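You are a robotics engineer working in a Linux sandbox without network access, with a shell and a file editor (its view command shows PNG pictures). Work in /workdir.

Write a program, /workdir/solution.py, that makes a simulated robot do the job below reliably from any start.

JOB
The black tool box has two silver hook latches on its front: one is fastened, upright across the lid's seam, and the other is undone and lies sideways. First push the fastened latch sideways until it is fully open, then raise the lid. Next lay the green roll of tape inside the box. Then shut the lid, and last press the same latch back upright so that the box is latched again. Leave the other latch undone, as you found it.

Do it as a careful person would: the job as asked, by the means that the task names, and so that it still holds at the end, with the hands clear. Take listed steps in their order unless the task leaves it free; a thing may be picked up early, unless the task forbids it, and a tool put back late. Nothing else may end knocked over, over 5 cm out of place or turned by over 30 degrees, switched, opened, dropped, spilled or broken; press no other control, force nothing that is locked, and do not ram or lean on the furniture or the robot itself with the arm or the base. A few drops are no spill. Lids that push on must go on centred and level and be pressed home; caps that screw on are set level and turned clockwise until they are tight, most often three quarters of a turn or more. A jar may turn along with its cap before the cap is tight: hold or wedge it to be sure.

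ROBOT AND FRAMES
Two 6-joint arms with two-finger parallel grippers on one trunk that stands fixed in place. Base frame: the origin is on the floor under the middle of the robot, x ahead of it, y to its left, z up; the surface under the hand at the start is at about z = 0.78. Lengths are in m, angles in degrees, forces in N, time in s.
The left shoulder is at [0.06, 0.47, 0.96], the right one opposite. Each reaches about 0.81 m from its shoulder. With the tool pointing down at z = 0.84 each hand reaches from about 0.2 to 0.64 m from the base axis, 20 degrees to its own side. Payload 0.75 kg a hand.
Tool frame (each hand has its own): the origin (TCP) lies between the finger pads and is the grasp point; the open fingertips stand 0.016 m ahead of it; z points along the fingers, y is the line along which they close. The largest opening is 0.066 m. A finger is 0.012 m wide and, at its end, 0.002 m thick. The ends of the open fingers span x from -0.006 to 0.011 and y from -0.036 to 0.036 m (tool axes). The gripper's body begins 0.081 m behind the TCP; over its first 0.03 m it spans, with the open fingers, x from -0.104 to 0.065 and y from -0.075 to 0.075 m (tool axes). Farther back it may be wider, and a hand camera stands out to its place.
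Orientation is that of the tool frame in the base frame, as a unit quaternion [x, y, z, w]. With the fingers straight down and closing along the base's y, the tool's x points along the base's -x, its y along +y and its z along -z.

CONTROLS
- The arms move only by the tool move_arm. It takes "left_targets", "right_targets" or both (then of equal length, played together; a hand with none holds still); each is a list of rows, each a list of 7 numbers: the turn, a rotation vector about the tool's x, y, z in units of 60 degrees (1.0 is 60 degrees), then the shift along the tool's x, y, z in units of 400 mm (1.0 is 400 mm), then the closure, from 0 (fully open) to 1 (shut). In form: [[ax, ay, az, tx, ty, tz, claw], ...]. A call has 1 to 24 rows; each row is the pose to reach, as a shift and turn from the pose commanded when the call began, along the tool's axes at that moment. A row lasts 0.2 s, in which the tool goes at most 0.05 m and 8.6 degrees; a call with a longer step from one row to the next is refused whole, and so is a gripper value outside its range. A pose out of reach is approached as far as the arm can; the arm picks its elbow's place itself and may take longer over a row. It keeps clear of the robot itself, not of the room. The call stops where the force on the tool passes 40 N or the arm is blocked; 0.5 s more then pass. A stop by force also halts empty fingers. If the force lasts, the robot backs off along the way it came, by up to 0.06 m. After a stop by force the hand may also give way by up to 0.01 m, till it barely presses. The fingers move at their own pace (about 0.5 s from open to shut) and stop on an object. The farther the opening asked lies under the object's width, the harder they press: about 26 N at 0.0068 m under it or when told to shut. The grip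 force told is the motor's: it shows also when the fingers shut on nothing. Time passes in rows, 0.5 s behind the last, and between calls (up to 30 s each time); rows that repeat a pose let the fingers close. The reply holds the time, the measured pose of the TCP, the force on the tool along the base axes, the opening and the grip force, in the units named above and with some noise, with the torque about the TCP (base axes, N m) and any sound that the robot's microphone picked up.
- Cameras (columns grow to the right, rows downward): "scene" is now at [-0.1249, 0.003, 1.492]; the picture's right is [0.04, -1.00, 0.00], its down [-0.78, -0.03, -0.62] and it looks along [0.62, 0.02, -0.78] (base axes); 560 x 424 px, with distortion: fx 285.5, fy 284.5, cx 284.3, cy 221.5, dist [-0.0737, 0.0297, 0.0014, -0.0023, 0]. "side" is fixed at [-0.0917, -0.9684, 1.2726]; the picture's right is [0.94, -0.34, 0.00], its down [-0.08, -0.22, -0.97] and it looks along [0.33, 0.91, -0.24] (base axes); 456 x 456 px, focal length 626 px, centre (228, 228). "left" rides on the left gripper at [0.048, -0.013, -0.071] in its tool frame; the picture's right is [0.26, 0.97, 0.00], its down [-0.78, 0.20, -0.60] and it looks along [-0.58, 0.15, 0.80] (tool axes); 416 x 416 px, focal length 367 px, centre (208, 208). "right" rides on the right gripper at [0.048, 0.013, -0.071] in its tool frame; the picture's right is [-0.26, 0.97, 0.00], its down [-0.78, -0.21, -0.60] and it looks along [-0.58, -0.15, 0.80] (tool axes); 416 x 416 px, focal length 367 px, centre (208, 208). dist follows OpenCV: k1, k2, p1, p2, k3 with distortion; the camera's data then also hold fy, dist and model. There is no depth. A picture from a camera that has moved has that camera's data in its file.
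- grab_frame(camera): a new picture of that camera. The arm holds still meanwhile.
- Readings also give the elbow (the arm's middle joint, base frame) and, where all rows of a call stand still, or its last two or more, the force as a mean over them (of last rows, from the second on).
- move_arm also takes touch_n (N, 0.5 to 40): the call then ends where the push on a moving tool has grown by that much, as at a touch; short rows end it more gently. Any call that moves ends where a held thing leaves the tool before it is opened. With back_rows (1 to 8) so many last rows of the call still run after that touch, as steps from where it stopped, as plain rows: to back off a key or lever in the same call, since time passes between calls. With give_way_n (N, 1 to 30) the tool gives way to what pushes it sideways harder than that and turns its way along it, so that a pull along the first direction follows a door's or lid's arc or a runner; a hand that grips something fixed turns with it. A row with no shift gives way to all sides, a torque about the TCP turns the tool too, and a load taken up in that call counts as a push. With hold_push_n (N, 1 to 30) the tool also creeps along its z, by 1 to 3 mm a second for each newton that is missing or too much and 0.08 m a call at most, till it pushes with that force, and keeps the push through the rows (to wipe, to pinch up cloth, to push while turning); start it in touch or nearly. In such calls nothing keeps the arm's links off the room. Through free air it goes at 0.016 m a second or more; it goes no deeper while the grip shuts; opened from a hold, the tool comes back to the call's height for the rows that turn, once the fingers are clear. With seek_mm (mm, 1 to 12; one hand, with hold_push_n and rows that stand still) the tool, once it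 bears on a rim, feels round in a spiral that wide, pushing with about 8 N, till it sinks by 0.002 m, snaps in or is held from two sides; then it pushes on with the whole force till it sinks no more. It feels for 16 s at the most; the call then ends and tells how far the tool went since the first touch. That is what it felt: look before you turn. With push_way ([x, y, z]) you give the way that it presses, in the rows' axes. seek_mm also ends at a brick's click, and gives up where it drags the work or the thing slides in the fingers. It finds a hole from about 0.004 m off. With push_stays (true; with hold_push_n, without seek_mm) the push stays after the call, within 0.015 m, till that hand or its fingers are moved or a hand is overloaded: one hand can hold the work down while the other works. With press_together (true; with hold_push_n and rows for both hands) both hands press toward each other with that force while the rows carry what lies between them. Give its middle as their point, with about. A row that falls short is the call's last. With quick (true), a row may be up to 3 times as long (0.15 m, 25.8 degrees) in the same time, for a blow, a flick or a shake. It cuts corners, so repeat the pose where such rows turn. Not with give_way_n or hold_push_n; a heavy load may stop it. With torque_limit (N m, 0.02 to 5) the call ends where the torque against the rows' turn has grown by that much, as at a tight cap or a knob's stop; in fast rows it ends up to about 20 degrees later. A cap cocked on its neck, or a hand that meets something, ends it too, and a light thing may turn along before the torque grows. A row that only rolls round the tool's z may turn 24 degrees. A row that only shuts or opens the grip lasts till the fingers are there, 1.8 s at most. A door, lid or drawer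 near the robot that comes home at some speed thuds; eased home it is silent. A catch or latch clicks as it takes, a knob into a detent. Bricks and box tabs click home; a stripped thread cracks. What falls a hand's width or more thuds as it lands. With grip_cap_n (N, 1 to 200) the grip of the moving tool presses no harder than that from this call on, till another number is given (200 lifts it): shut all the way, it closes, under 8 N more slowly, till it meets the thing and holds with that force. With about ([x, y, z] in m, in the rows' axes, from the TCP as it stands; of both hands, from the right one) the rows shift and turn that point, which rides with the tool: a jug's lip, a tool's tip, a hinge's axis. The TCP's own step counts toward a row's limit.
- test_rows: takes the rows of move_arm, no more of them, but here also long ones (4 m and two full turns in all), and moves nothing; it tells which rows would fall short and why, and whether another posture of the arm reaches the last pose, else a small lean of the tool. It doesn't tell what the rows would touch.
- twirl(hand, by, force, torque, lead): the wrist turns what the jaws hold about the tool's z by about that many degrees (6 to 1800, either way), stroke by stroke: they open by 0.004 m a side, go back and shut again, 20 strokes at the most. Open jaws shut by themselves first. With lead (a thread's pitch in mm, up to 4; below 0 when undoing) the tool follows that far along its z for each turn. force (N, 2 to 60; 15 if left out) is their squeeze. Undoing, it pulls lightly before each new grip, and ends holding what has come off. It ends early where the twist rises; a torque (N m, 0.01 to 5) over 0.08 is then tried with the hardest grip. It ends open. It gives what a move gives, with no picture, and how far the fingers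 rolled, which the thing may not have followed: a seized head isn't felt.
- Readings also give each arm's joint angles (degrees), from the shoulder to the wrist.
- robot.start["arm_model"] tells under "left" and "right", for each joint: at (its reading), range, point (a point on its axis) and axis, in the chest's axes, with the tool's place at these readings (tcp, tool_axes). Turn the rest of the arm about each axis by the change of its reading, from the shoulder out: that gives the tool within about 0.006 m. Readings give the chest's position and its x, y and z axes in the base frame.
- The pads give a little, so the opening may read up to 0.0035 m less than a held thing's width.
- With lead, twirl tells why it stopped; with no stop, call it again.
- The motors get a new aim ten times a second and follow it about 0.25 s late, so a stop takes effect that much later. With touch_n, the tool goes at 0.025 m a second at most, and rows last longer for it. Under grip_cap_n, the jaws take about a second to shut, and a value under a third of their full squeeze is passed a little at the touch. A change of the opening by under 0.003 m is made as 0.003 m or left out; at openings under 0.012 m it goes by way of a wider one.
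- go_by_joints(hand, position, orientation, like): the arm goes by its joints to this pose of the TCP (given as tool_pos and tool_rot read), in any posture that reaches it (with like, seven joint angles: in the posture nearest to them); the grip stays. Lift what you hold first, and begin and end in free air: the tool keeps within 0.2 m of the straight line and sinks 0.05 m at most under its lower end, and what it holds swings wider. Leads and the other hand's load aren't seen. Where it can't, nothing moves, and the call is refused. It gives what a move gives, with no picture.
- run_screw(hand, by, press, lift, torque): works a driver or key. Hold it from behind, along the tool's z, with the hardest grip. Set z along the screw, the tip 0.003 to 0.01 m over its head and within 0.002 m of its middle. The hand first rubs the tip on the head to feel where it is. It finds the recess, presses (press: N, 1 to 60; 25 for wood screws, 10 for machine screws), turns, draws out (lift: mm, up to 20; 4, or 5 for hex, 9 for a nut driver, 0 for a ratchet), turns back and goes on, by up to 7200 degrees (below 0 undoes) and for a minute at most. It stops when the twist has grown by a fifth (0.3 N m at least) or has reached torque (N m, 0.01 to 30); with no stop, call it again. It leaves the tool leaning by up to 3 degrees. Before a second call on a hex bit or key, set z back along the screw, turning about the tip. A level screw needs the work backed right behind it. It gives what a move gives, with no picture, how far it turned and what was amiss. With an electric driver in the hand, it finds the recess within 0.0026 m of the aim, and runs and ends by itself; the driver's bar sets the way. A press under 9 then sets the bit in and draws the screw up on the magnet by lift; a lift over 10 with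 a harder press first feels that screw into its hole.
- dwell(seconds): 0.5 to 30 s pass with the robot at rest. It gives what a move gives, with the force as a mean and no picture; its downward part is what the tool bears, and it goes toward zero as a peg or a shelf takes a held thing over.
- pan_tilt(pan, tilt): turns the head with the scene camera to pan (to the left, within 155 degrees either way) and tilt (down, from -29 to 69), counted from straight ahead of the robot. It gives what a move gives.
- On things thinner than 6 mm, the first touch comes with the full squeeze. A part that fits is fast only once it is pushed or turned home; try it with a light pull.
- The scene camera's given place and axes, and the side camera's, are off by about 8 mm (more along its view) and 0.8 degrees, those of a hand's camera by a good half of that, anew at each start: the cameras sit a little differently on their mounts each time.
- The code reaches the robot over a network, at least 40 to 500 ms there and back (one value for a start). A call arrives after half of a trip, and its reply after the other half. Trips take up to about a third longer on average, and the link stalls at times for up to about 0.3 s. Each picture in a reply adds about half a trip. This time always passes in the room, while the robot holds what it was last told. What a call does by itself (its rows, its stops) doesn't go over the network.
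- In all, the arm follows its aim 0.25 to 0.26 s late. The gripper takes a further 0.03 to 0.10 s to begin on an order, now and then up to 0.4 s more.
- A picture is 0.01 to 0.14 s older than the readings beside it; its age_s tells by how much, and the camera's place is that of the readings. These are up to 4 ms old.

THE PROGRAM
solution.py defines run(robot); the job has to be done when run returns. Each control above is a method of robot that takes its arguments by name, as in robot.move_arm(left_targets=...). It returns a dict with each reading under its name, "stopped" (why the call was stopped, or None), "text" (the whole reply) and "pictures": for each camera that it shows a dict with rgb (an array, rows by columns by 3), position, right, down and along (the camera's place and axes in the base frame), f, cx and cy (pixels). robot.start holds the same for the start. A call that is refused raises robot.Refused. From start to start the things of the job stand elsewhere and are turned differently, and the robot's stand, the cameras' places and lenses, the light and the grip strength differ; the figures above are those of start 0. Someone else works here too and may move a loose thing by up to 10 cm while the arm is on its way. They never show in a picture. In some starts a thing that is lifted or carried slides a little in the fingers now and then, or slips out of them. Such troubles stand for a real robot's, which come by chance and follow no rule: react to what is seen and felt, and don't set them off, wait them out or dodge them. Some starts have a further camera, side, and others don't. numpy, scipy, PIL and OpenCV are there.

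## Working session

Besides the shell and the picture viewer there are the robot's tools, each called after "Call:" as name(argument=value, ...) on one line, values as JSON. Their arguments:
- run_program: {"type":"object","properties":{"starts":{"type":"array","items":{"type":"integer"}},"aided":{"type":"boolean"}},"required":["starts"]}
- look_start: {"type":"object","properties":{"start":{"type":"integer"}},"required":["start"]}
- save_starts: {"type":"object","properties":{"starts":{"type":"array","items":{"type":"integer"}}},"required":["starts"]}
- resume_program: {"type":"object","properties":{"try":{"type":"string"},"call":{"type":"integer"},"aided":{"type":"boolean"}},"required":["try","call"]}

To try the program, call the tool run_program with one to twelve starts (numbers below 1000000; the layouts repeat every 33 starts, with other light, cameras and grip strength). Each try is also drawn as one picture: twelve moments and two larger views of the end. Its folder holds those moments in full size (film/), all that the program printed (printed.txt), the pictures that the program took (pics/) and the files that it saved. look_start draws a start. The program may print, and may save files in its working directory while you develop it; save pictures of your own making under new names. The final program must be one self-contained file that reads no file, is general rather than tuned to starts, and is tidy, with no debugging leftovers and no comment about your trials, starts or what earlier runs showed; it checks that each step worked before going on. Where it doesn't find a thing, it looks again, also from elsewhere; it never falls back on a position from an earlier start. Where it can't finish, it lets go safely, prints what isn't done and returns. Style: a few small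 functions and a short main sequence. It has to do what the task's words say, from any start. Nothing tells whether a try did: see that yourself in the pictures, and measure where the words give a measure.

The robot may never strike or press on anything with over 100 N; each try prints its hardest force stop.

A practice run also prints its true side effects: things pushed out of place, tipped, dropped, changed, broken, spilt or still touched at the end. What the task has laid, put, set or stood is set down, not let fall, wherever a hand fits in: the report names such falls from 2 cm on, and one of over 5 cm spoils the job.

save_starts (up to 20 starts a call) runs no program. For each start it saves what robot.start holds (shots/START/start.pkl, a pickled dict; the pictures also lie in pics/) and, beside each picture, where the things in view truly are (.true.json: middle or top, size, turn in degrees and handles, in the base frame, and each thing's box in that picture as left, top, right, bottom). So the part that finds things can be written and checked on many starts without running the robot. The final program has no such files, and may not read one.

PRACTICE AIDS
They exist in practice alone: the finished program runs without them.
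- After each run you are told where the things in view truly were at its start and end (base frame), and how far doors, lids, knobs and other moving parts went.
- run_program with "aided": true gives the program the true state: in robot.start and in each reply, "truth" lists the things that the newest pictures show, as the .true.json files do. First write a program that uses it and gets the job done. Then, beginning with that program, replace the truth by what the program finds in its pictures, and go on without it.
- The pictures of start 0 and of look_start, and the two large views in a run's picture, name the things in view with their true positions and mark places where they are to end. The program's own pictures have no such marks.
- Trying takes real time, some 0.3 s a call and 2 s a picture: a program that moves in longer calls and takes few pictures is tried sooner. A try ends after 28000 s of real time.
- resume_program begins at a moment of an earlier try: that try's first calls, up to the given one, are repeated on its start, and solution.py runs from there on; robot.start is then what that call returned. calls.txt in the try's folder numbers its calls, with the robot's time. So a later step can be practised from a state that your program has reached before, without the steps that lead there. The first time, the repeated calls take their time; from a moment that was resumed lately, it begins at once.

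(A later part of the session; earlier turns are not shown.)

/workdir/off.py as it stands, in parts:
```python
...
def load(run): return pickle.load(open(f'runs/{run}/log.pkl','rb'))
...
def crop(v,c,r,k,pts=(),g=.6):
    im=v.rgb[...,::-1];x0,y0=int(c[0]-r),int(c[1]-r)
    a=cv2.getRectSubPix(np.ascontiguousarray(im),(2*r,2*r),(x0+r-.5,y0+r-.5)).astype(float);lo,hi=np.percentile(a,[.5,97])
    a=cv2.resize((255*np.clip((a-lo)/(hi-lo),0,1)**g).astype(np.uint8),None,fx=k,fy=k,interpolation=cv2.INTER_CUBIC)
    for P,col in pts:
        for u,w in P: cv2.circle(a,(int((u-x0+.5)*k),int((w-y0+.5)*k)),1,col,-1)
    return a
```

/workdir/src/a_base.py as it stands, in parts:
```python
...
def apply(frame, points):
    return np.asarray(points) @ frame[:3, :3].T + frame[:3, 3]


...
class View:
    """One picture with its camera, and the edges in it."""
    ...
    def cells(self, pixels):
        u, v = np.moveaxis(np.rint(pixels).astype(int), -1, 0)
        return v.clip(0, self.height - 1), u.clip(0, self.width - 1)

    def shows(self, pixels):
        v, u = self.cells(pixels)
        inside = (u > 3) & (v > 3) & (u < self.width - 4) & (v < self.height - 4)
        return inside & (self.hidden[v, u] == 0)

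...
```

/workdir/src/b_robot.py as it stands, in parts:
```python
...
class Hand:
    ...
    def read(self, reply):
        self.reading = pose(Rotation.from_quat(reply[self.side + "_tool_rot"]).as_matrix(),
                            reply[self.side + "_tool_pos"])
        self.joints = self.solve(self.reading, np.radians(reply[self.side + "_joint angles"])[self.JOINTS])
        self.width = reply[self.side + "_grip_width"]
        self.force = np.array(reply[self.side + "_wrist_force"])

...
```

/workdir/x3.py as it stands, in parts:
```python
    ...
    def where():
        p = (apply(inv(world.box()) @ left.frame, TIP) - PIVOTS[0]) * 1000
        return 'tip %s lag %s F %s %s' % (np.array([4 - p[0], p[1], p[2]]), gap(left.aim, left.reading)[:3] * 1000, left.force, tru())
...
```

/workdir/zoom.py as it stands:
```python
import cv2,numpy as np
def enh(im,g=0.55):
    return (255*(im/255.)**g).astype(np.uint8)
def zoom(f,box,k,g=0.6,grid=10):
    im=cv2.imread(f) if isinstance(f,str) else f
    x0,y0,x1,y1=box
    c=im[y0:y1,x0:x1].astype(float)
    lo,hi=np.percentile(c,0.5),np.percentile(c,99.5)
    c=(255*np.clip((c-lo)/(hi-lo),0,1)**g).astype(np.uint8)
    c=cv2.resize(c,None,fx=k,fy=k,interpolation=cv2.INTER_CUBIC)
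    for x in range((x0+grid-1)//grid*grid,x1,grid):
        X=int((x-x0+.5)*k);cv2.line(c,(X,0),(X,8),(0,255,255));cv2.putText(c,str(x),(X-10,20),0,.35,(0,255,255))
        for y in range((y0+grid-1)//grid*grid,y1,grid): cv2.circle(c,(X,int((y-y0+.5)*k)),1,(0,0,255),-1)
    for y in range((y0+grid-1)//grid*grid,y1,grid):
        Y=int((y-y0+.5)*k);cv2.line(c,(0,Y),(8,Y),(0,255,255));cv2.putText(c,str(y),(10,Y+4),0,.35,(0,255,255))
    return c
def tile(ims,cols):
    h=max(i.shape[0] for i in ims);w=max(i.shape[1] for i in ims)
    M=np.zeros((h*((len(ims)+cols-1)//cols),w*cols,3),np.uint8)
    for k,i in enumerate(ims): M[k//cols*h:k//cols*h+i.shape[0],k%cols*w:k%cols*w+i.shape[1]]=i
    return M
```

View /workdir/v/a.png

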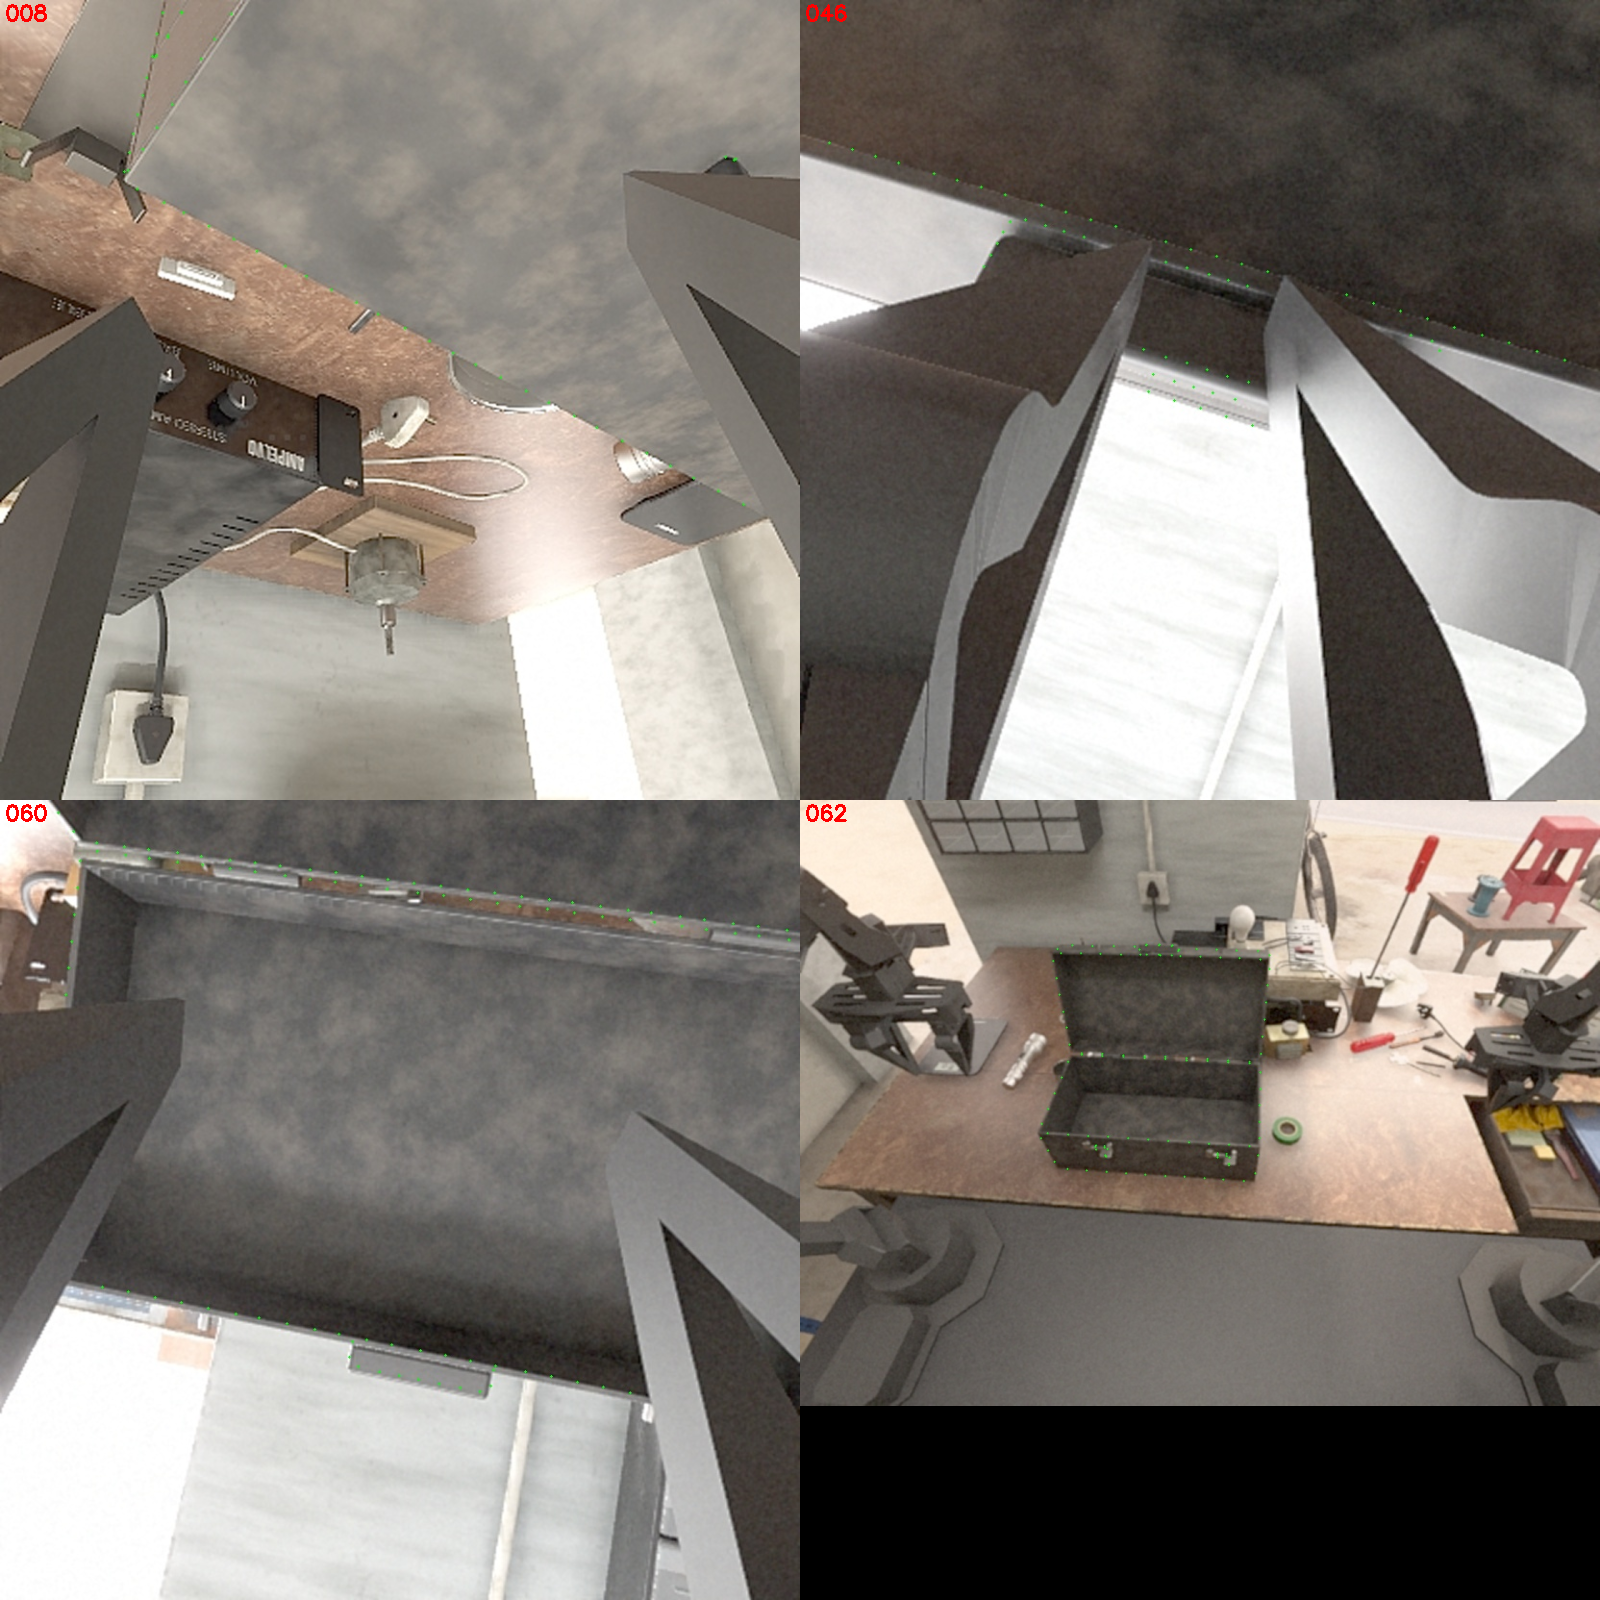

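```bash
cd /workdir && cat > t3.py <<'EOF'
exec(open('off.py').read())
import json,time
def ring_scores(view, camera, level, solids):
    step=0.002
    grid = np.stack(np.meshgrid(np.arange(0.15, 0.7, step), np.arange(-0.48, 0.45, step), [level], indexing="ij"), -1)[:, :, 0]
    seen = apply(inv(camera), grid)
    pixels = view.pixels(seen)
    shown = view.shows(pixels) & (seen[..., 2] > 0.03)
    r, g, b = np.moveaxis(view.log[view.cells(pixels)], -1, 0)
    green = np.clip(np.minimum(g - r, g - b) / 0.1 - 0.2, 0, 1)
    radius = np.hypot(*np.mgrid[-25:26, -25:26]) * step
    def share(inner, outer, blind):
        kernel = ((radius >= inner) & (radius < outer)).astype(float)
        return cv2.filter2D(np.where(shown, green, blind), -1, kernel / kernel.sum())
    score = share(0.021, 0.029, 0.3) - share(0, 0.013, 0.2) - share(0.035, 0.048, 0.1)
    return grid,score,green
if __name__=='__main__':
  ims=[]
  for s in range(40):
    S=pickle.load(open(f'shots/{s}/start.pkl','rb'));T={t['name']:t for t in json.load(open(f'shots/{s}/pics/000_scene.true.json'))['things']}.get('insulating tape')
    v=View(S['pictures']['scene']);t=time.time();grid,sc,gr=ring_scores(v,v.frame,.799,[]);i=np.unravel_index(sc.argmax(),sc.shape)
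    far=norm(grid[...,:2]-T['centre'][:2],axis=2)>.05
    print(s,(grid[i][:2]-T['centre'][:2])*1000,sc.max().round(2),'other',sc[far].max().round(2),round(time.time()-t,2))
    ims.append(crop(v,v.pixels(apply(inv(v.frame),T['centre'])),25,4,g=1))
  cv2.imwrite('v/a.png',tile(ims,8))
EOF
python3 t3.py | paste - - 
```

```text
0 [-15.  -2.] 0.77 other 0.14 0.04	1 [ 3. -3.] 0.93 other 0.12 0.03
2 [1. 7.] 0.93 other 0.11 0.03	3 [-5.  9.] 0.96 other 0.13 0.03
4 [3. 3.] 0.96 other 0.12 0.03	5 [5. 4.] 0.84 other 0.1 0.03
6 [-2. 10.] 0.96 other 0.13 0.03	7 [-4.  5.] 0.91 other 0.13 0.03
8 [-5. -6.] 0.92 other 0.12 0.03	9 [0. 6.] 0.9 other 0.1 0.03
10 [ -7. -14.] 0.85 other 0.12 0.03	11 [-10. -13.] 0.91 other 0.12 0.03
12 [  1. -13.] 0.89 other 0.11 0.04	13 [-9.  3.] 0.91 other 0.11 0.03
14 [-20.  -5.] 0.95 other 0.12 0.03	15 [-16.  -7.] 0.88 other 0.12 0.03
16 [-12.  -6.] 0.94 other 0.11 0.03	17 [-10.   0.] 0.93 other 0.13 0.03
18 [ 8. -2.] 0.88 other 0.12 0.03	19 [-9. -9.] 0.96 other 0.12 0.03
20 [ 2. 16.] 0.96 other 0.14 0.03	21 [ 3. 10.] 0.86 other 0.1 0.04
22 [11. -4.] 0.94 other 0.12 0.03	23 [1. 0.] 0.93 other 0.11 0.03
24 [-7.  1.] 0.94 other 0.13 0.03	25 [-13.  -2.] 0.78 other 0.13 0.03
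26 [-7.  2.] 0.94 other 0.11 0.03	27 [ 0. 17.] 0.96 other 0.12 0.04
28 [-6. -3.] 0.63 other 0.08 0.04	29 [-1. -3.] 0.91 other 0.11 0.04
30 [11.  1.] 0.92 other 0.12 0.03	31 [-11.   3.] 0.91 other 0.11 0.04
32 [-1. 13.] 0.93 other 0.11 0.03	33 [-5. -6.] 0.9 other 0.12 0.03
34 [11. -3.] 0.95 other 0.12 0.03	35 [-7.  7.] 0.95 other 0.1 0.03
36 [-5. -9.] 0.93 other 0.12 0.04	37 [-3. -9.] 0.94 other 0.12 0.03
38 [-7.  6.] 0.96 other 0.12 0.03	39 [ 8. -2.] 0.93 other 0.11 0.03
```

View /workdir/v/a.png

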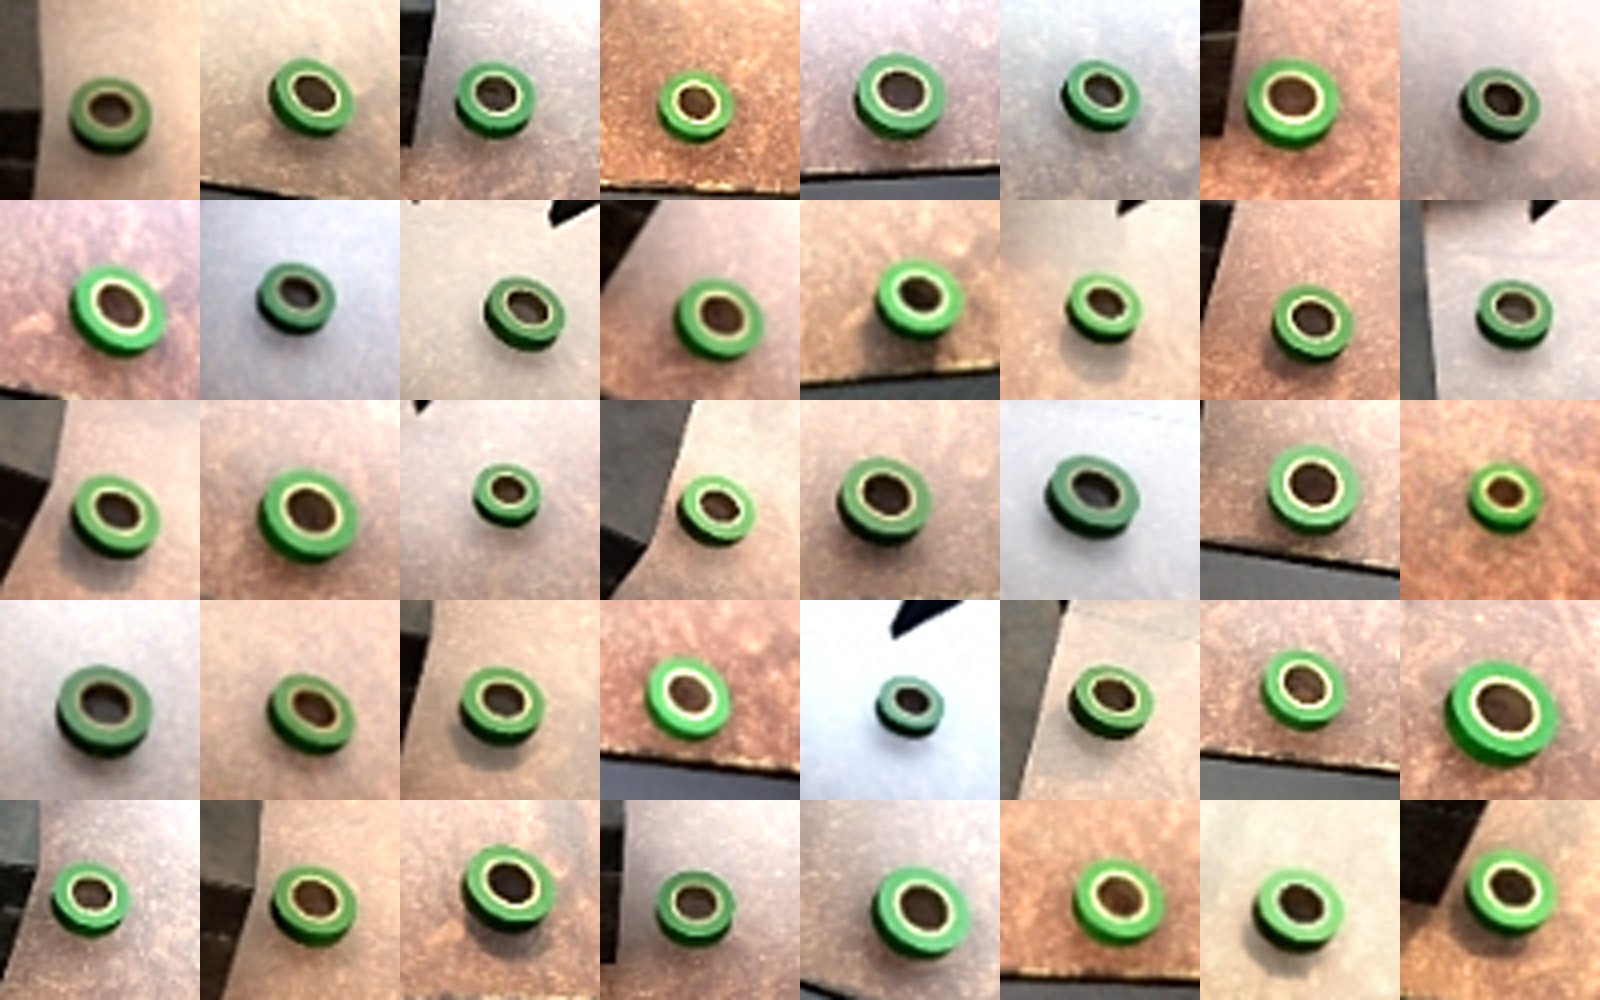

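```bash
cd /workdir && ls && cat src/a_base.py
```

```text
b1.pkl
b1.py
b2.py
b3.py
ba.py
boxm.py
data.py
e1.py
e2.py
e3.py
embed.py
f1.py
f2.py
f3.py
kin.py
l1.py
lib0.py
mk.sh
mont.py
mounts.pkl
off.py
pics
runs
sheet.py
shots
solution.py
src
start0
summ.py
t1.py
t2.py
t3.py
t_mask.py
t_scene.py
v
vis.py
x1.py
x2.py
x3.py
x4.py
zoom.py
"""Unlatch the tool box, open it, lay the tape inside, shut it and latch it again."""
import itertools

import cv2
import numpy as np
from numpy.linalg import inv, norm
from scipy.spatial.transform import Rotation


# ---------------------------------------------------------------- geometry

def turn(axis, degrees):
    return Rotation.from_euler(axis, degrees, degrees=True).as_matrix()


def spin(vector):
    return Rotation.from_rotvec(vector).as_matrix()


def rotvec(matrix):
    return Rotation.from_matrix(matrix).as_rotvec()


def pose(rotation=np.eye(3), position=(0, 0, 0)):
    frame = np.eye(4)
    frame[:3, :3], frame[:3, 3] = rotation, position
    return frame


def apply(frame, points):
    return np.asarray(points) @ frame[:3, :3].T + frame[:3, 3]


def nudge(frame, twist):
    """The frame shifted by twist[:3] and turned about its origin by twist[3:]."""
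    return pose(spin(twist[3:]) @ frame[:3, :3], frame[:3, 3] + twist[:3])


def gap(target, frame):
    """The twist that nudges frame onto target."""
    return np.r_[target[:3, 3] - frame[:3, 3], rotvec(target[:3, :3] @ frame[:3, :3].T)]


def tool(point, pitch=0, yaw=0, roll=0, at=(0, 0, 0)):
    """Tool pose with its point `at` on `point`. Pitch 0 points down, 90 ahead."""
    rotation = turn("z", yaw) @ turn("y", -pitch) @ np.diag([-1., 1, -1]) @ turn("z", roll)
    return pose(rotation, np.asarray(point) - rotation @ at)


def cuboids(*millimetres):
    return np.array(millimetres, float).reshape(-1, 3, 2) / 1000


# Shapes in the box's frame: origin on the floor under its middle, x to its back, y to the left.
TABLE = 0.78
HINGE = np.array([0.106, 0, 0.904])
PIVOTS = np.array([[-0.108, -0.112, 0.881], [-0.108, 0.112, 0.881]])
BODY = cuboids((-104, 104, -200, 200, 780, 903))
LID = cuboids((-104, 104, -200, 200, 904, 959.5), (-120, -104, -35, 35, 909, 916),
              (-9, 9, -75, 75, 976, 983), (-7, 7, -74, -62, 960, 976), (-7, 7, 62, 74, 960, 976))
HOOK = cuboids((-2, 2, -12, 6, -6, 6), (-2, 2, -12, -4, 6, 40), (-2, 2, -12, 8, 40, 46),
               (-16, -2, -12, -8, 27, 46))
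# The robot's own deck (base frame), and the corners of a finger and of its root (tool frame).
DECK = cuboids((-400, 165, -700, 700, 700, 830))
FINGER = np.array([[-15.2, 3.1, -25.6], [-0.9, -0.7, 16], [9, -0.7, 16], [9, 1.6, 16], [15.3, 14.8, -15.2]]) / 1000
KNUCKLE = np.array([[15, 0, -27], [15, 33, -25], [15, 47, -37], [-16, 0, -26], [-26, 0, -63], [-26, 47, -63],
                    [15, 15, -15]]) / 1000


def lid_frame(degrees):
    rotation = turn("y", degrees)
    return pose(rotation, HINGE - rotation @ HINGE)


def hook_frame(hook, degrees):
    return pose(turn("x", degrees), PIVOTS[hook])


def fingers(points, width):
    """Points of a finger, placed on both fingers at this opening."""
    one = points + [0, 0.52 * width, 0]
    return one, one * [1, -1, 1]


def pieces_along(corners, count):
    """Short pieces (start, end) spread along each side of a polyline."""
    share = (np.arange(count)[:, None, None] + [[1], [1.1]]) / (count + 1)
    return np.concatenate([a + share * (b - a) for a, b in corners])


# ---------------------------------------------------------------- pictures

class View:
    """One picture with its camera, and the edges in it."""
    BINS = 12

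    def __init__(self, picture):
        self.rgb = picture["rgb"]
        self.height, self.width = self.rgb.shape[:2]
        axes = np.array([picture["right"], picture["down"], picture["along"]]).T
        self.frame = pose(spin(rotvec(axes)), picture["position"])
        self.focal = np.array([picture["f"], picture.get("fy", picture["f"])])
        self.centre = np.array([picture["cx"], picture["cy"]]) - 0.5
        self.dist = np.array(picture.get("dist", [0] * 5), float)
        self.log = np.log(cv2.GaussianBlur(self.rgb.astype(np.float32), (0, 0), 0.8) + 10)
        self.hidden = np.zeros((self.height, self.width), np.uint8)

    def pixels(self, points):
        """Project points given in the camera's frame."""
        x, y = np.moveaxis(points[..., :2] / np.maximum(points[..., 2:], 1e-3), -1, 0)
        k1, k2, p1, p2, _ = self.dist
        r = np.minimum(x * x + y * y, 4)
        k = 1 + k1 * r + k2 * r * r
        return np.stack([x * k + 2 * p1 * x * y + p2 * (r + 2 * x * x),
                         y * k + 2 * p2 * x * y + p1 * (r + 2 * y * y)], -1) * self.focal + self.centre

    def cells(self, pixels):
        u, v = np.moveaxis(np.rint(pixels).astype(int), -1, 0)
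        return v.clip(0, self.height - 1), u.clip(0, self.width - 1)

    def shows(self, pixels):
        v, u = self.cells(pixels)
        inside = (u > 3) & (v > 3) & (u < self.width - 4) & (v < self.height - 4)
        return inside & (self.hidden[v, u] == 0)

    def hide(self, points):
        """Leave out the part of the picture that these points (camera frame) span."""
        hull = cv2.convexHull(np.rint(self.pixels(points)).astype(np.int32))
        cv2.fillPoly(self.hidden, [hull], 1)
        cv2.polylines(self.hidden, [hull], True, 1, 11)

    def line_distances(self):
        """For each direction, every pixel's distance to a straight edge that runs that way."""
        canvas = np.full((self.BINS, self.height, self.width), 255, np.uint8)
        for plane in (self.log.mean(2), self.log[..., 0]):
            grey = np.clip((plane - np.log(14)) * 86, 0, 255).astype(np.uint8)
            lines = cv2.createLineSegmentDetector().detect(grey)[0]
            for x0, y0, x1, y1 in [] if lines is None else lines.reshape(-1, 4).tolist():
                if np.hypot(x1 - x0, y1 - y0) > 7:
                    low = int(np.floor(np.arctan2(y1 - y0, x1 - x0) / np.pi * self.BINS))
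                    for k in (low, low + 1):
                        cv2.line(canvas[k % self.BINS], (round(x0), round(y0)), (round(x1), round(y1)), 0)
        return np.array([cv2.distanceTransform(c, cv2.DIST_L2, 3) for c in canvas])

    def edge_offsets(self, pieces, reach):
        """For each piece: its normal, how far off the nearest clear edge lies, and its clarity."""
        along = pieces[:, 1] - pieces[:, 0]
        along /= norm(along, axis=1)[:, None] + 1e-9
        normal = np.c_[-along[:, 1], along[:, 0]]
        steps = np.arange(-reach - 1, reach + 1.1, 0.5)
        grid = (pieces[:, 0, None, None] + normal[:, None, None] * steps[:, None, None]
                + along[:, None, None] * np.arange(-3, 4)[:, None]).astype(np.float32)
        profile = cv2.remap(self.log, grid.reshape(len(grid), -1, 2), None, cv2.INTER_LINEAR,
                            borderMode=cv2.BORDER_REPLICATE).reshape(len(grid), -1, 7, 3).mean(2)
        slope = norm(profile[:, 2:] - profile[:, :-2], axis=2) / np.sqrt(3)
        low, mid, high, steps = slope[:, :-2], slope[:, 1:-1], slope[:, 2:], steps[2:-2]
        peak = (mid >= low) & (mid > high)
        best = np.arange(len(grid)), np.argmax(peak * np.sqrt(mid) * np.exp(-(steps / reach) ** 2 / 2), 1)
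        shift = peak * (high - low) / np.maximum(2 * mid - low - high, 1e-6) / 4
        return normal, steps[best[1]] + shift[best], (peak * np.clip(mid / 0.02 - 0.6, 0, 1))[best]


def edges_of(cuboid):
    for axis, i, j in itertools.product(range(3), (0, 1), (0, 1)):
        start = cuboid[range(3), np.roll([0, i, j], axis)]
        yield start, np.where(np.arange(3) == axis, cuboid[:, 1], start)


def in_shadow(points, eye, cuboid):
    """Which points does the cuboid hide from the eye?"""
    rays = eye - points
    rays[np.abs(rays) < 1e-9] = 1e-9
    share = ((cuboid + [2e-4, -2e-4]).T[:, None] - points) / rays
    return share.min(0).max(1).clip(0) < share.max(0).min(1).clip(None, 1)


def visible_pieces(view, frame, shape, obstacles, margin):
    """Short pieces of a shape's edges that the camera sees. Frames lead into the camera's."""
    found = [np.zeros((0, 2, 3))]
    for start, end in (edge for cuboid in shape for edge in edges_of(cuboid)):
        points = np.linspace(start, end, 200)
        seen = apply(frame, points)
        pixels = view.pixels(seen)
        keep = (seen[:, 2] > 0.03) & (pixels > -margin).all(1)
        keep &= (pixels < np.add([view.width, view.height], margin)).all(1)
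        run = np.r_[0, np.cumsum(norm(np.diff(pixels[keep], axis=0), axis=1))]
        length = norm(end - start)
        if run[-1] >= 5:
            count = max(1, round(run[-1] / np.clip(view.focal[0] / 30 * (length / 0.1) ** 0.3, 4, 14)))
            points = points[keep][np.searchsorted(run, (np.arange(count) + 0.5) / count * run[-1])]
            found.append(np.stack([points, points + (end - start) / length / 1000], 1))
    pieces = np.concatenate(found)
    for other, solids in obstacles:
        for cuboid in solids:
            points = apply(inv(other) @ frame, pieces[:, 0])
            pieces = pieces[~in_shadow(points, inv(other)[:3, 3], cuboid)]
    return pieces


# A model is a function (state, margin) -> projection, and a projection a function
# state -> pixels of the edge pieces that were visible when it was made.

def linearise(project, state, free):
    pixels = project(state)
    slopes = np.zeros((len(pixels), 2, len(state)))
    for k in free:
        slopes[..., k] = (project(state + 1e-5 * (np.arange(len(state)) == k)) - pixels)[:, 0] / 1e-5
    return pixels, slopes


def search(view, model, mean, cov, free, rng, count=2500):
    """The likely state whose edges lie best on the picture's lines, by narrowing random trials."""
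    distances = view.line_distances()
    root = np.zeros((len(mean), len(free)))
    root[free] = np.linalg.cholesky(cov[np.ix_(free, free)])
    trials, best = 1.15 * rng.standard_normal((2 * count, len(free))), np.zeros(len(free))
    for margin in (60, 60, 60, 15, 15, 15, 15, 15, 15):
        state = mean + root @ best
        pieces, slopes = linearise(model(state, margin), state, free)
        if len(pieces) < 10:
            break
        du, dv = (pieces[:, 1] - pieces[:, 0]).T
        bins = np.rint(np.arctan2(dv, du) / np.pi * view.BINS).astype(int) % view.BINS
        moves = (trials - best) @ (slopes @ root).reshape(-1, len(free)).T
        pixels = (pieces[:, 0] + moves.reshape(len(trials), -1, 2)).astype(np.float32)
        scale = np.clip(np.median(norm(pixels.std(0), axis=1)) / 3, 2, 14)
        hits = 1 / (1 + (distances[(bins, *view.cells(pixels))] / scale) ** 2)
        score = np.where(view.shows(pixels), hits, 0.4).mean(1) - 0.002 * (trials ** 2).sum(1)
        elite = trials[np.argsort(-score)[:60]]
        best = elite[:5].mean(0)
        jitter = rng.multivariate_normal(0 * best, np.atleast_2d(np.cov(elite.T)), count)
        trials = np.r_[elite, rng.choice(elite, count) + jitter * rng.uniform(0.1, 0.8, (count, 1))]
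    return mean + root @ best


def refine(view, model, state, mean, cov, free, noise):
    """Pull the model onto the nearest edges. Gives the state, its covariance and the share matched."""
    for reach in (6, 4, 3, 2.5, 2, 2):
        pieces, slopes = linearise(model(state, 0), state, free)
        keep = view.shows(pieces[:, 0])
        if keep.sum() < 25:
            return mean, cov, 0.0
        normal, offset, clarity = view.edge_offsets(pieces[keep], reach)
        rows, step = np.einsum("mi,mik->mk", normal, slopes[keep]), 0 * state
        for _ in range(4):
            weight = clarity / (1 + ((offset - rows @ step) / reach * 2) ** 2) / noise ** 2
            sharper = inv(inv(cov) + rows.T @ (rows * weight[:, None]))
            step = sharper @ (rows.T @ (weight * offset) + inv(cov) @ (mean - state))
        state = state + step
    return state, (sharper + sharper.T) / 2, float(np.mean(clarity * (np.abs(offset) < 1.5)))


def fit(view, model, mean, cov, free, enough, noise=3.0):
    """The best of a few searches; it ends early with one that matches well enough."""
    rng, results = np.random.default_rng(0), []
    while len(results) < 3 and not any(r[2] >= enough for r in results):
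        results.append(refine(view, model, search(view, model, mean, cov, free, rng), mean, cov, free, noise))
    return max(results, key=lambda r: r[2])
```

```bash
cd /workdir && cat src/b_robot.py && cat src/z_dev.py && cat mk.sh embed.py
```

```text
# ---------------------------------------------------------------- arms

class Failed(Exception):
    """A step that could not be done."""


class Hand:
    """One arm. Its moves are given as true poses: they allow for the joints' errors and friction."""
    JOINTS = [0, 1, 3, 4, 5, 6]
    # Friction: a joint turns only once its command leads it by this much, besides its sag.
    PLAY = np.radians([0.18, 0.9, 0.42, 0.2, 0.3, 0.2])

    def __init__(self, robot, side):
        self.robot, self.side = robot, side
        model = robot.start["arm_model"][side]
        chest = pose(np.transpose(robot.start["chest axes"]), robot.start["chest position"])
        self.axes = np.array(model["axis"])[self.JOINTS] @ chest[:3, :3].T
        self.points = apply(chest, model["point"])[self.JOINTS]
        self.rest = chest @ pose(spin(rotvec(np.transpose(model["tool_axes"]))), model["tcp"])
        self.rest_joints = np.radians(model["at"])[self.JOINTS]
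        self.limits = np.radians(model["range"])[self.JOINTS].T
        s = 1 if side == "left" else -1
        self.nominal_mount = pose(spin(rotvec([[0.2561 * s, -0.7757, -0.5768], [0.9666, 0.2053 * s, 0.153 * s],
                                               [0, -0.5968, 0.8024]])), [0.048, -0.0128 * s, -0.0703])
        self.mount, self.errors, self.closure = self.nominal_mount, np.zeros(6), 0.0
        self.read(robot.start)
        self.aim, self.sag = self.reading, np.zeros(6)

    def read(self, reply):
        self.reading = pose(Rotation.from_quat(reply[self.side + "_tool_rot"]).as_matrix(),
                            reply[self.side + "_tool_pos"])
        self.joints = self.solve(self.reading, np.radians(reply[self.side + "_joint angles"])[self.JOINTS])
        self.width = reply[self.side + "_grip_width"]
        self.force = np.array(reply[self.side + "_wrist_force"])

    def chain(self, joints):
        """The tool's pose at these joint angles, and the twist that each joint gives it."""
        frame, lines = np.eye(4), []
        for axis, point, rotation in zip(self.axes, self.points,
                                         spin(self.axes * (joints - self.rest_joints)[:, None])):
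            lines.append((frame[:3, :3] @ axis, apply(frame, point)))
            frame = frame @ pose(rotation, point - rotation @ point)
        frame = frame @ self.rest
        axes, points = np.swapaxes(lines, 0, 1)
        return frame, np.c_[np.cross(axes, frame[:3, 3] - points), axes].T

    def solve(self, target, joints):
        """Joint angles near the given ones that bring the tool as close to target as it gets."""
        weights = np.array([1, 1, 1, 0.2, 0.2, 0.2])
        for _ in range(60):
            frame, twists = self.chain(joints)
            rows = twists * weights[:, None]
            step = np.linalg.solve(rows.T @ rows + 1e-5 * np.eye(6), rows.T @ (gap(target, frame) * weights))
            joints = np.clip(joints + step / max(1, norm(step) / 0.3), *self.limits)
            if norm(step) < 1e-5:
                break
        return joints

    @property
    def frame(self):
        return self.chain(self.joints + self.errors)[0]

    def set_opening(self, width):
        self.closure = float(np.clip(1 - width / 0.066, 0, 1))
        self.play([self.aim] * 3)

    def play(self, aims, **options):
        """Command these poses, one a row. Tells whether the arm went through without a stop."""
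        for first in range(0, len(aims), 24):
            steps = [inv(self.aim) @ aim for aim in aims[first:first + 24]]
            rows = [[*np.degrees(rotvec(s[:3, :3])) / 60, *s[:3, 3] / 0.4, self.closure] for s in steps]
            reply = self.robot.move_arm(**{self.side + "_targets": np.array(rows).tolist()}, **options)
            self.read(reply)
            if reply["stopped"]:
                self.aim, self.sag = self.reading, np.zeros(6)
                return False
            self.aim = self.aim @ steps[-1]
        return True

    def lead(self):
        return self.solve(self.aim, self.joints) - self.joints

    def follow(self, *targets, pace=0.03, **options):
        """Go through the targets in straight lines, by at most `pace` a row."""
        joints, turned_at, way, lead, aims = self.joints, self.joints, np.zeros(6), self.lead(), [self.aim]
        for target in subdivide([self.frame, *targets], pace)[1:]:
            wanted = self.solve(target, joints + self.errors) - self.errors
            moves = np.abs(wanted - joints) > np.radians(0.06)
            turned_at = np.where(moves & (way * (wanted - joints) <= 0), joints, turned_at)
            way, joints = np.where(moves, np.sign(wanted - joints), way), np.where(moves, wanted, joints)
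            lead = np.where(way, self.sag + way * self.PLAY, lead)
            aims.append(self.chain(np.clip(wanted + lead, *self.limits))[0])
        went = self.play(subdivide(aims, 0.045)[1:] + aims[-1:], **options)
        lead, turned = self.lead(), went & (way * (self.joints - turned_at) > np.radians(0.15))
        self.sag = np.where(turned, lead - way * self.PLAY, self.sag.clip(lead - self.PLAY, lead + self.PLAY))
        return went

    def settle(self, target, within=0.0015, rounds=4, pace=0.02):
        """Go to target and work off what the arm falls short."""
        for _ in range(rounds):
            if not self.follow(target, pace=pace):
                return False
            if norm(gap(target, self.frame)[:3]) < within:
                break
        return True


def subdivide(frames, pace):
    """The same path in steps of at most `pace` metres, and of a turn in keeping with that."""
    path = frames[:1]
    for start, end in zip(frames, frames[1:]):
        twist = gap(end, start)
        count = int(max(norm(twist[:3]) / pace, norm(twist[3:]) / min(5 * pace, 0.14))) + 1
        path += [nudge(start, twist * k / count) for k in range(1, count + 1)]
    return path


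# ---------------------------------------------------------------- what is known

class World:
    """A Gaussian estimate of the box, its moving parts and the errors of the cameras and joints."""
    BOX, LID, HOOKS = [0, 1, 2], 3, [4, 5]
    ERRORS = {"scene": [*range(6, 12)], "left": [*range(12, 18)], "right": [*range(18, 24)]}

    def __init__(self, robot):
        self.robot = robot
        self.hands = {side: Hand(robot, side) for side in ("left", "right")}
        self.state = np.r_[0.37, 0.14, 0, 0, 0, np.pi / 2, np.zeros(18)]
        self.cov = np.diag(np.r_[0.06, 0.08, 0.2, [0.002] * 3, 0.004, 0.004, 0.008, [0.012] * 3, [0.023] * 12] ** 2)

    def box(self, state=None):
        x, y, yaw = (self.state if state is None else state)[self.BOX]
        return pose(turn("z", np.degrees(yaw)), [x, y, 0])

    def angle(self, part):
        return np.degrees(self.state[part])

    def expect(self, part, degrees, spread):
        """Forget a part's angle, and take it to be about this."""
        self.cov[part], self.cov[:, part] = 0, 0
        self.state[part], self.cov[part, part] = np.radians(degrees), np.radians(spread) ** 2

    def loosen(self, indices, spread):
        self.cov[indices, indices] += np.square(spread)

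    def snap(self, camera):
        """A new picture, which knows where its camera truly is in a given state."""
        view, errors = View(self.robot.grab_frame(camera=camera)["pictures"][camera]), self.ERRORS[camera]
        view.free = self.BOX + [self.LID] + self.HOOKS + errors
        if camera == "scene":
            view.camera = lambda state: view.frame @ nudge(np.eye(4), state[errors])
            return view
        hand = self.hands[camera]
        joints = hand.solve(view.frame @ inv(hand.nominal_mount), hand.joints)
        view.camera = lambda state: hand.chain(joints + state[errors])[0] @ hand.mount
        for outline in (*fingers(FINGER, hand.width), *fingers(KNUCKLE, hand.width)):
            view.hide(apply(inv(hand.mount), outline))
        self.loosen(errors, 0.006)
        return view

    def model(self, view):
        def parts(state):
            eye = inv(view.camera(state))
            box, angles = eye @ self.box(state), np.degrees(state)
            return [(box, BODY), (box @ lid_frame(angles[self.LID]), LID),
                    *[(box @ hook_frame(k, angles[self.HOOKS[k]]), HOOK) for k in (0, 1)], (eye, DECK)]

        def projection(state, margin):
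            solids = parts(state)
            pieces = [visible_pieces(view, frame, shape, solids, margin) for frame, shape in solids[:-1]]
            return lambda state: view.pixels(np.concatenate(
                [apply(frame, p) for (frame, _), p in zip(parts(state), pieces)]))
        return projection

    def learn(self, view, enough=0.7):
        """Fit the box to a picture. Tells how well it matched; a poor match is not taken up."""
        state, cov, match = fit(view, self.model(view), self.state, self.cov, view.free, enough + 0.1)
        if match >= enough - 0.15:
            self.state, self.cov = state, cov
            for side, hand in self.hands.items():
                hand.errors = state[self.ERRORS[side]]
        return match

    def look(self, camera):
        return self.learn(self.snap(camera))


def calibrate(hand, picture):
    """Find how the hand's camera sits on its mount from the outlines of the fingers."""
    view = View(picture)
    pieces = np.concatenate([pieces_along([(o[0], o[1]), (o[3], o[4])], 18) for o in fingers(FINGER, hand.width)]
                            + [pieces_along([(o[1], o[2])], 8) for o in fingers(FINGER, hand.width)])

    def mount(state):
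        return hand.nominal_mount @ nudge(np.eye(4), state)

    def project(state):
        return view.pixels(apply(inv(mount(state)), pieces))
    cov = np.diag(np.r_[0.0025, 0.0025, 0.0055, [0.008] * 3] ** 2)
    state, _, match = fit(view, lambda *_: project, np.r_[0, 0.0006, -0.004, 0, 0, 0], cov, [*range(6)], 0.9, noise=1.5)
    return match, mount(state)


# ---------------------------------------------------------------- dev harness
import pickle, time
np.set_printoptions(precision=1, suppress=True, linewidth=200)
TRUTH = {}
LOG = []
class Spy:
    def __init__(s, robot):
        s.r = robot; s.start = robot.start; s.Refused = robot.Refused; s.n = 0; s.note(robot.start); s.last=robot.start
    def note(s, r):
        for t in r.get('truth') or []: TRUTH[t['name']] = t
    def __getattr__(s, name):
        def call(**kw):
            r = getattr(s.r, name)(**kw); s.note(r); s.n += 1
            if name != 'grab_frame' and 'time' in r: s.last = r
            odd = [l for l in r['text'].split('\n') if not l.startswith(('time', 'left_', 'right_', 'chest', 'head', 'left joints', 'right joints'))]
            if odd and name not in ('grab_frame',): print('   !!', s.n, name, odd)
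            return r
        return call
def tru():
    g = lambda n: TRUTH.get(n, {})
    return 'T h %s l %s b %s %s' % (g('right tool box hook').get('now'), g('tool box lid').get('now'), g('tool box').get('centre',[0,0])[:2], g('tool box').get('yaw'))
def draw(world, view, name, k=2):
    uv = world.model(view)(world.state, 0)(world.state)[:, 0]
    im = cv2.resize((255 * (view.rgb[..., ::-1] / 255.) ** .6).astype(np.uint8), None, fx=k, fy=k, interpolation=cv2.INTER_CUBIC)
    for (u, v), ok in zip(uv, view.shows(uv)):
        if ok: cv2.circle(im, (int((u + .5) * k), int((v + .5) * k)), 1, (0, 255, 0), -1)
    cv2.imwrite(name, im)
_snap, _learn = World.snap, World.learn
def snap(s, camera):
    cov = s.cov.copy(); v = _snap(s, camera); v.n = s.robot.n; v.name = camera
    h = s.hands.get(camera)
    LOG.append(dict(n=v.n, camera=camera, state=s.state.copy(), cov=cov, truth=dict(TRUTH), picture=v.picture,
                    hands={k: dict(joints=h.joints, mount=h.mount, width=h.width) for k, h in s.hands.items()}))
    return v
def learn(s, view, *a, **k):
    before = {k: h.frame for k, h in s.hands.items()}; b0 = s.box(); t = time.time()
    m = _learn(s, view, *a, **k)
    d = gap(inv(s.box()) @ s.hands[view.name].frame, inv(b0) @ before[view.name])[:3] * 1000 if view.name in before else ''
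    print('  look', view.n, view.name, 'match %.2f' % m, 'shift', d, np.degrees(s.state[3:5]), s.state[:3] * [1000, 1000, 57.3], tru())
    draw(s, view, 'fit_%03d.jpg' % view.n); LOG[-1]['after'] = s.state.copy()
    return m
World.snap, World.learn = snap, learn
MOVES = []
_follow = Hand.follow
def follow(s, *t, **k):
    q0 = s.joints.copy(); r = _follow(s, *t, **k)
    MOVES.append(dict(n=s.robot.n, side=s.side, q0=q0, q=s.joints.copy(), lead=s.lead(), F=s.force, err=gap(s.frame, t[-1]), sag=s.sag.copy()))
    return r
Hand.follow = follow
_vi = View.__init__
def vi(s, picture): _vi(s, picture); s.picture = picture
View.__init__ = vi
import base64
CHECK = {}
def checkpoint(world, name):
    d = {k: v for k, v in world.__dict__.items() if k not in ('robot', 'hands')}
    CHECK[name] = (world.robot.n, d, {s: {k: v for k, v in h.__dict__.items() if k != 'robot'} for s, h in world.hands.items()}, dict(TRUTH))
    CHECK[name] = pickle.loads(pickle.dumps(CHECK[name])); print('CHECKPOINT', name, world.robot.n); pickle.dump(CHECK, open('check.pkl', 'wb'))
def restored(robot):
    n, d, hands, t = pickle.loads(base64.b64decode(SAVED)); w = World.__new__(World); w.__dict__.update(d); w.robot = robot; robot.n = n; w.hands = {}; TRUTH.update(t)
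    for s, hd in hands.items():
        h = w.hands[s] = Hand.__new__(Hand); h.__dict__.update(hd); h.robot = robot
    return w
_run = run
def run(robot):
    try: _run(Spy(robot))
    finally: pickle.dump(dict(start={k: v for k, v in robot.start.items() if k != 'pictures'}, log=LOG, moves=MOVES), open('log.pkl', 'wb'))
#!/bin/sh
cat src/a_base.py src/b_robot.py "$@" src/z_dev.py > solution.py
import sys,pickle,base64
c=pickle.load(open(f'runs/{sys.argv[1]}/check.pkl','rb'))[sys.argv[2]]
open('solution.py','a').write('\nSAVED=%r\n'%base64.b64encode(pickle.dumps(c)));print('call',c[0])
```

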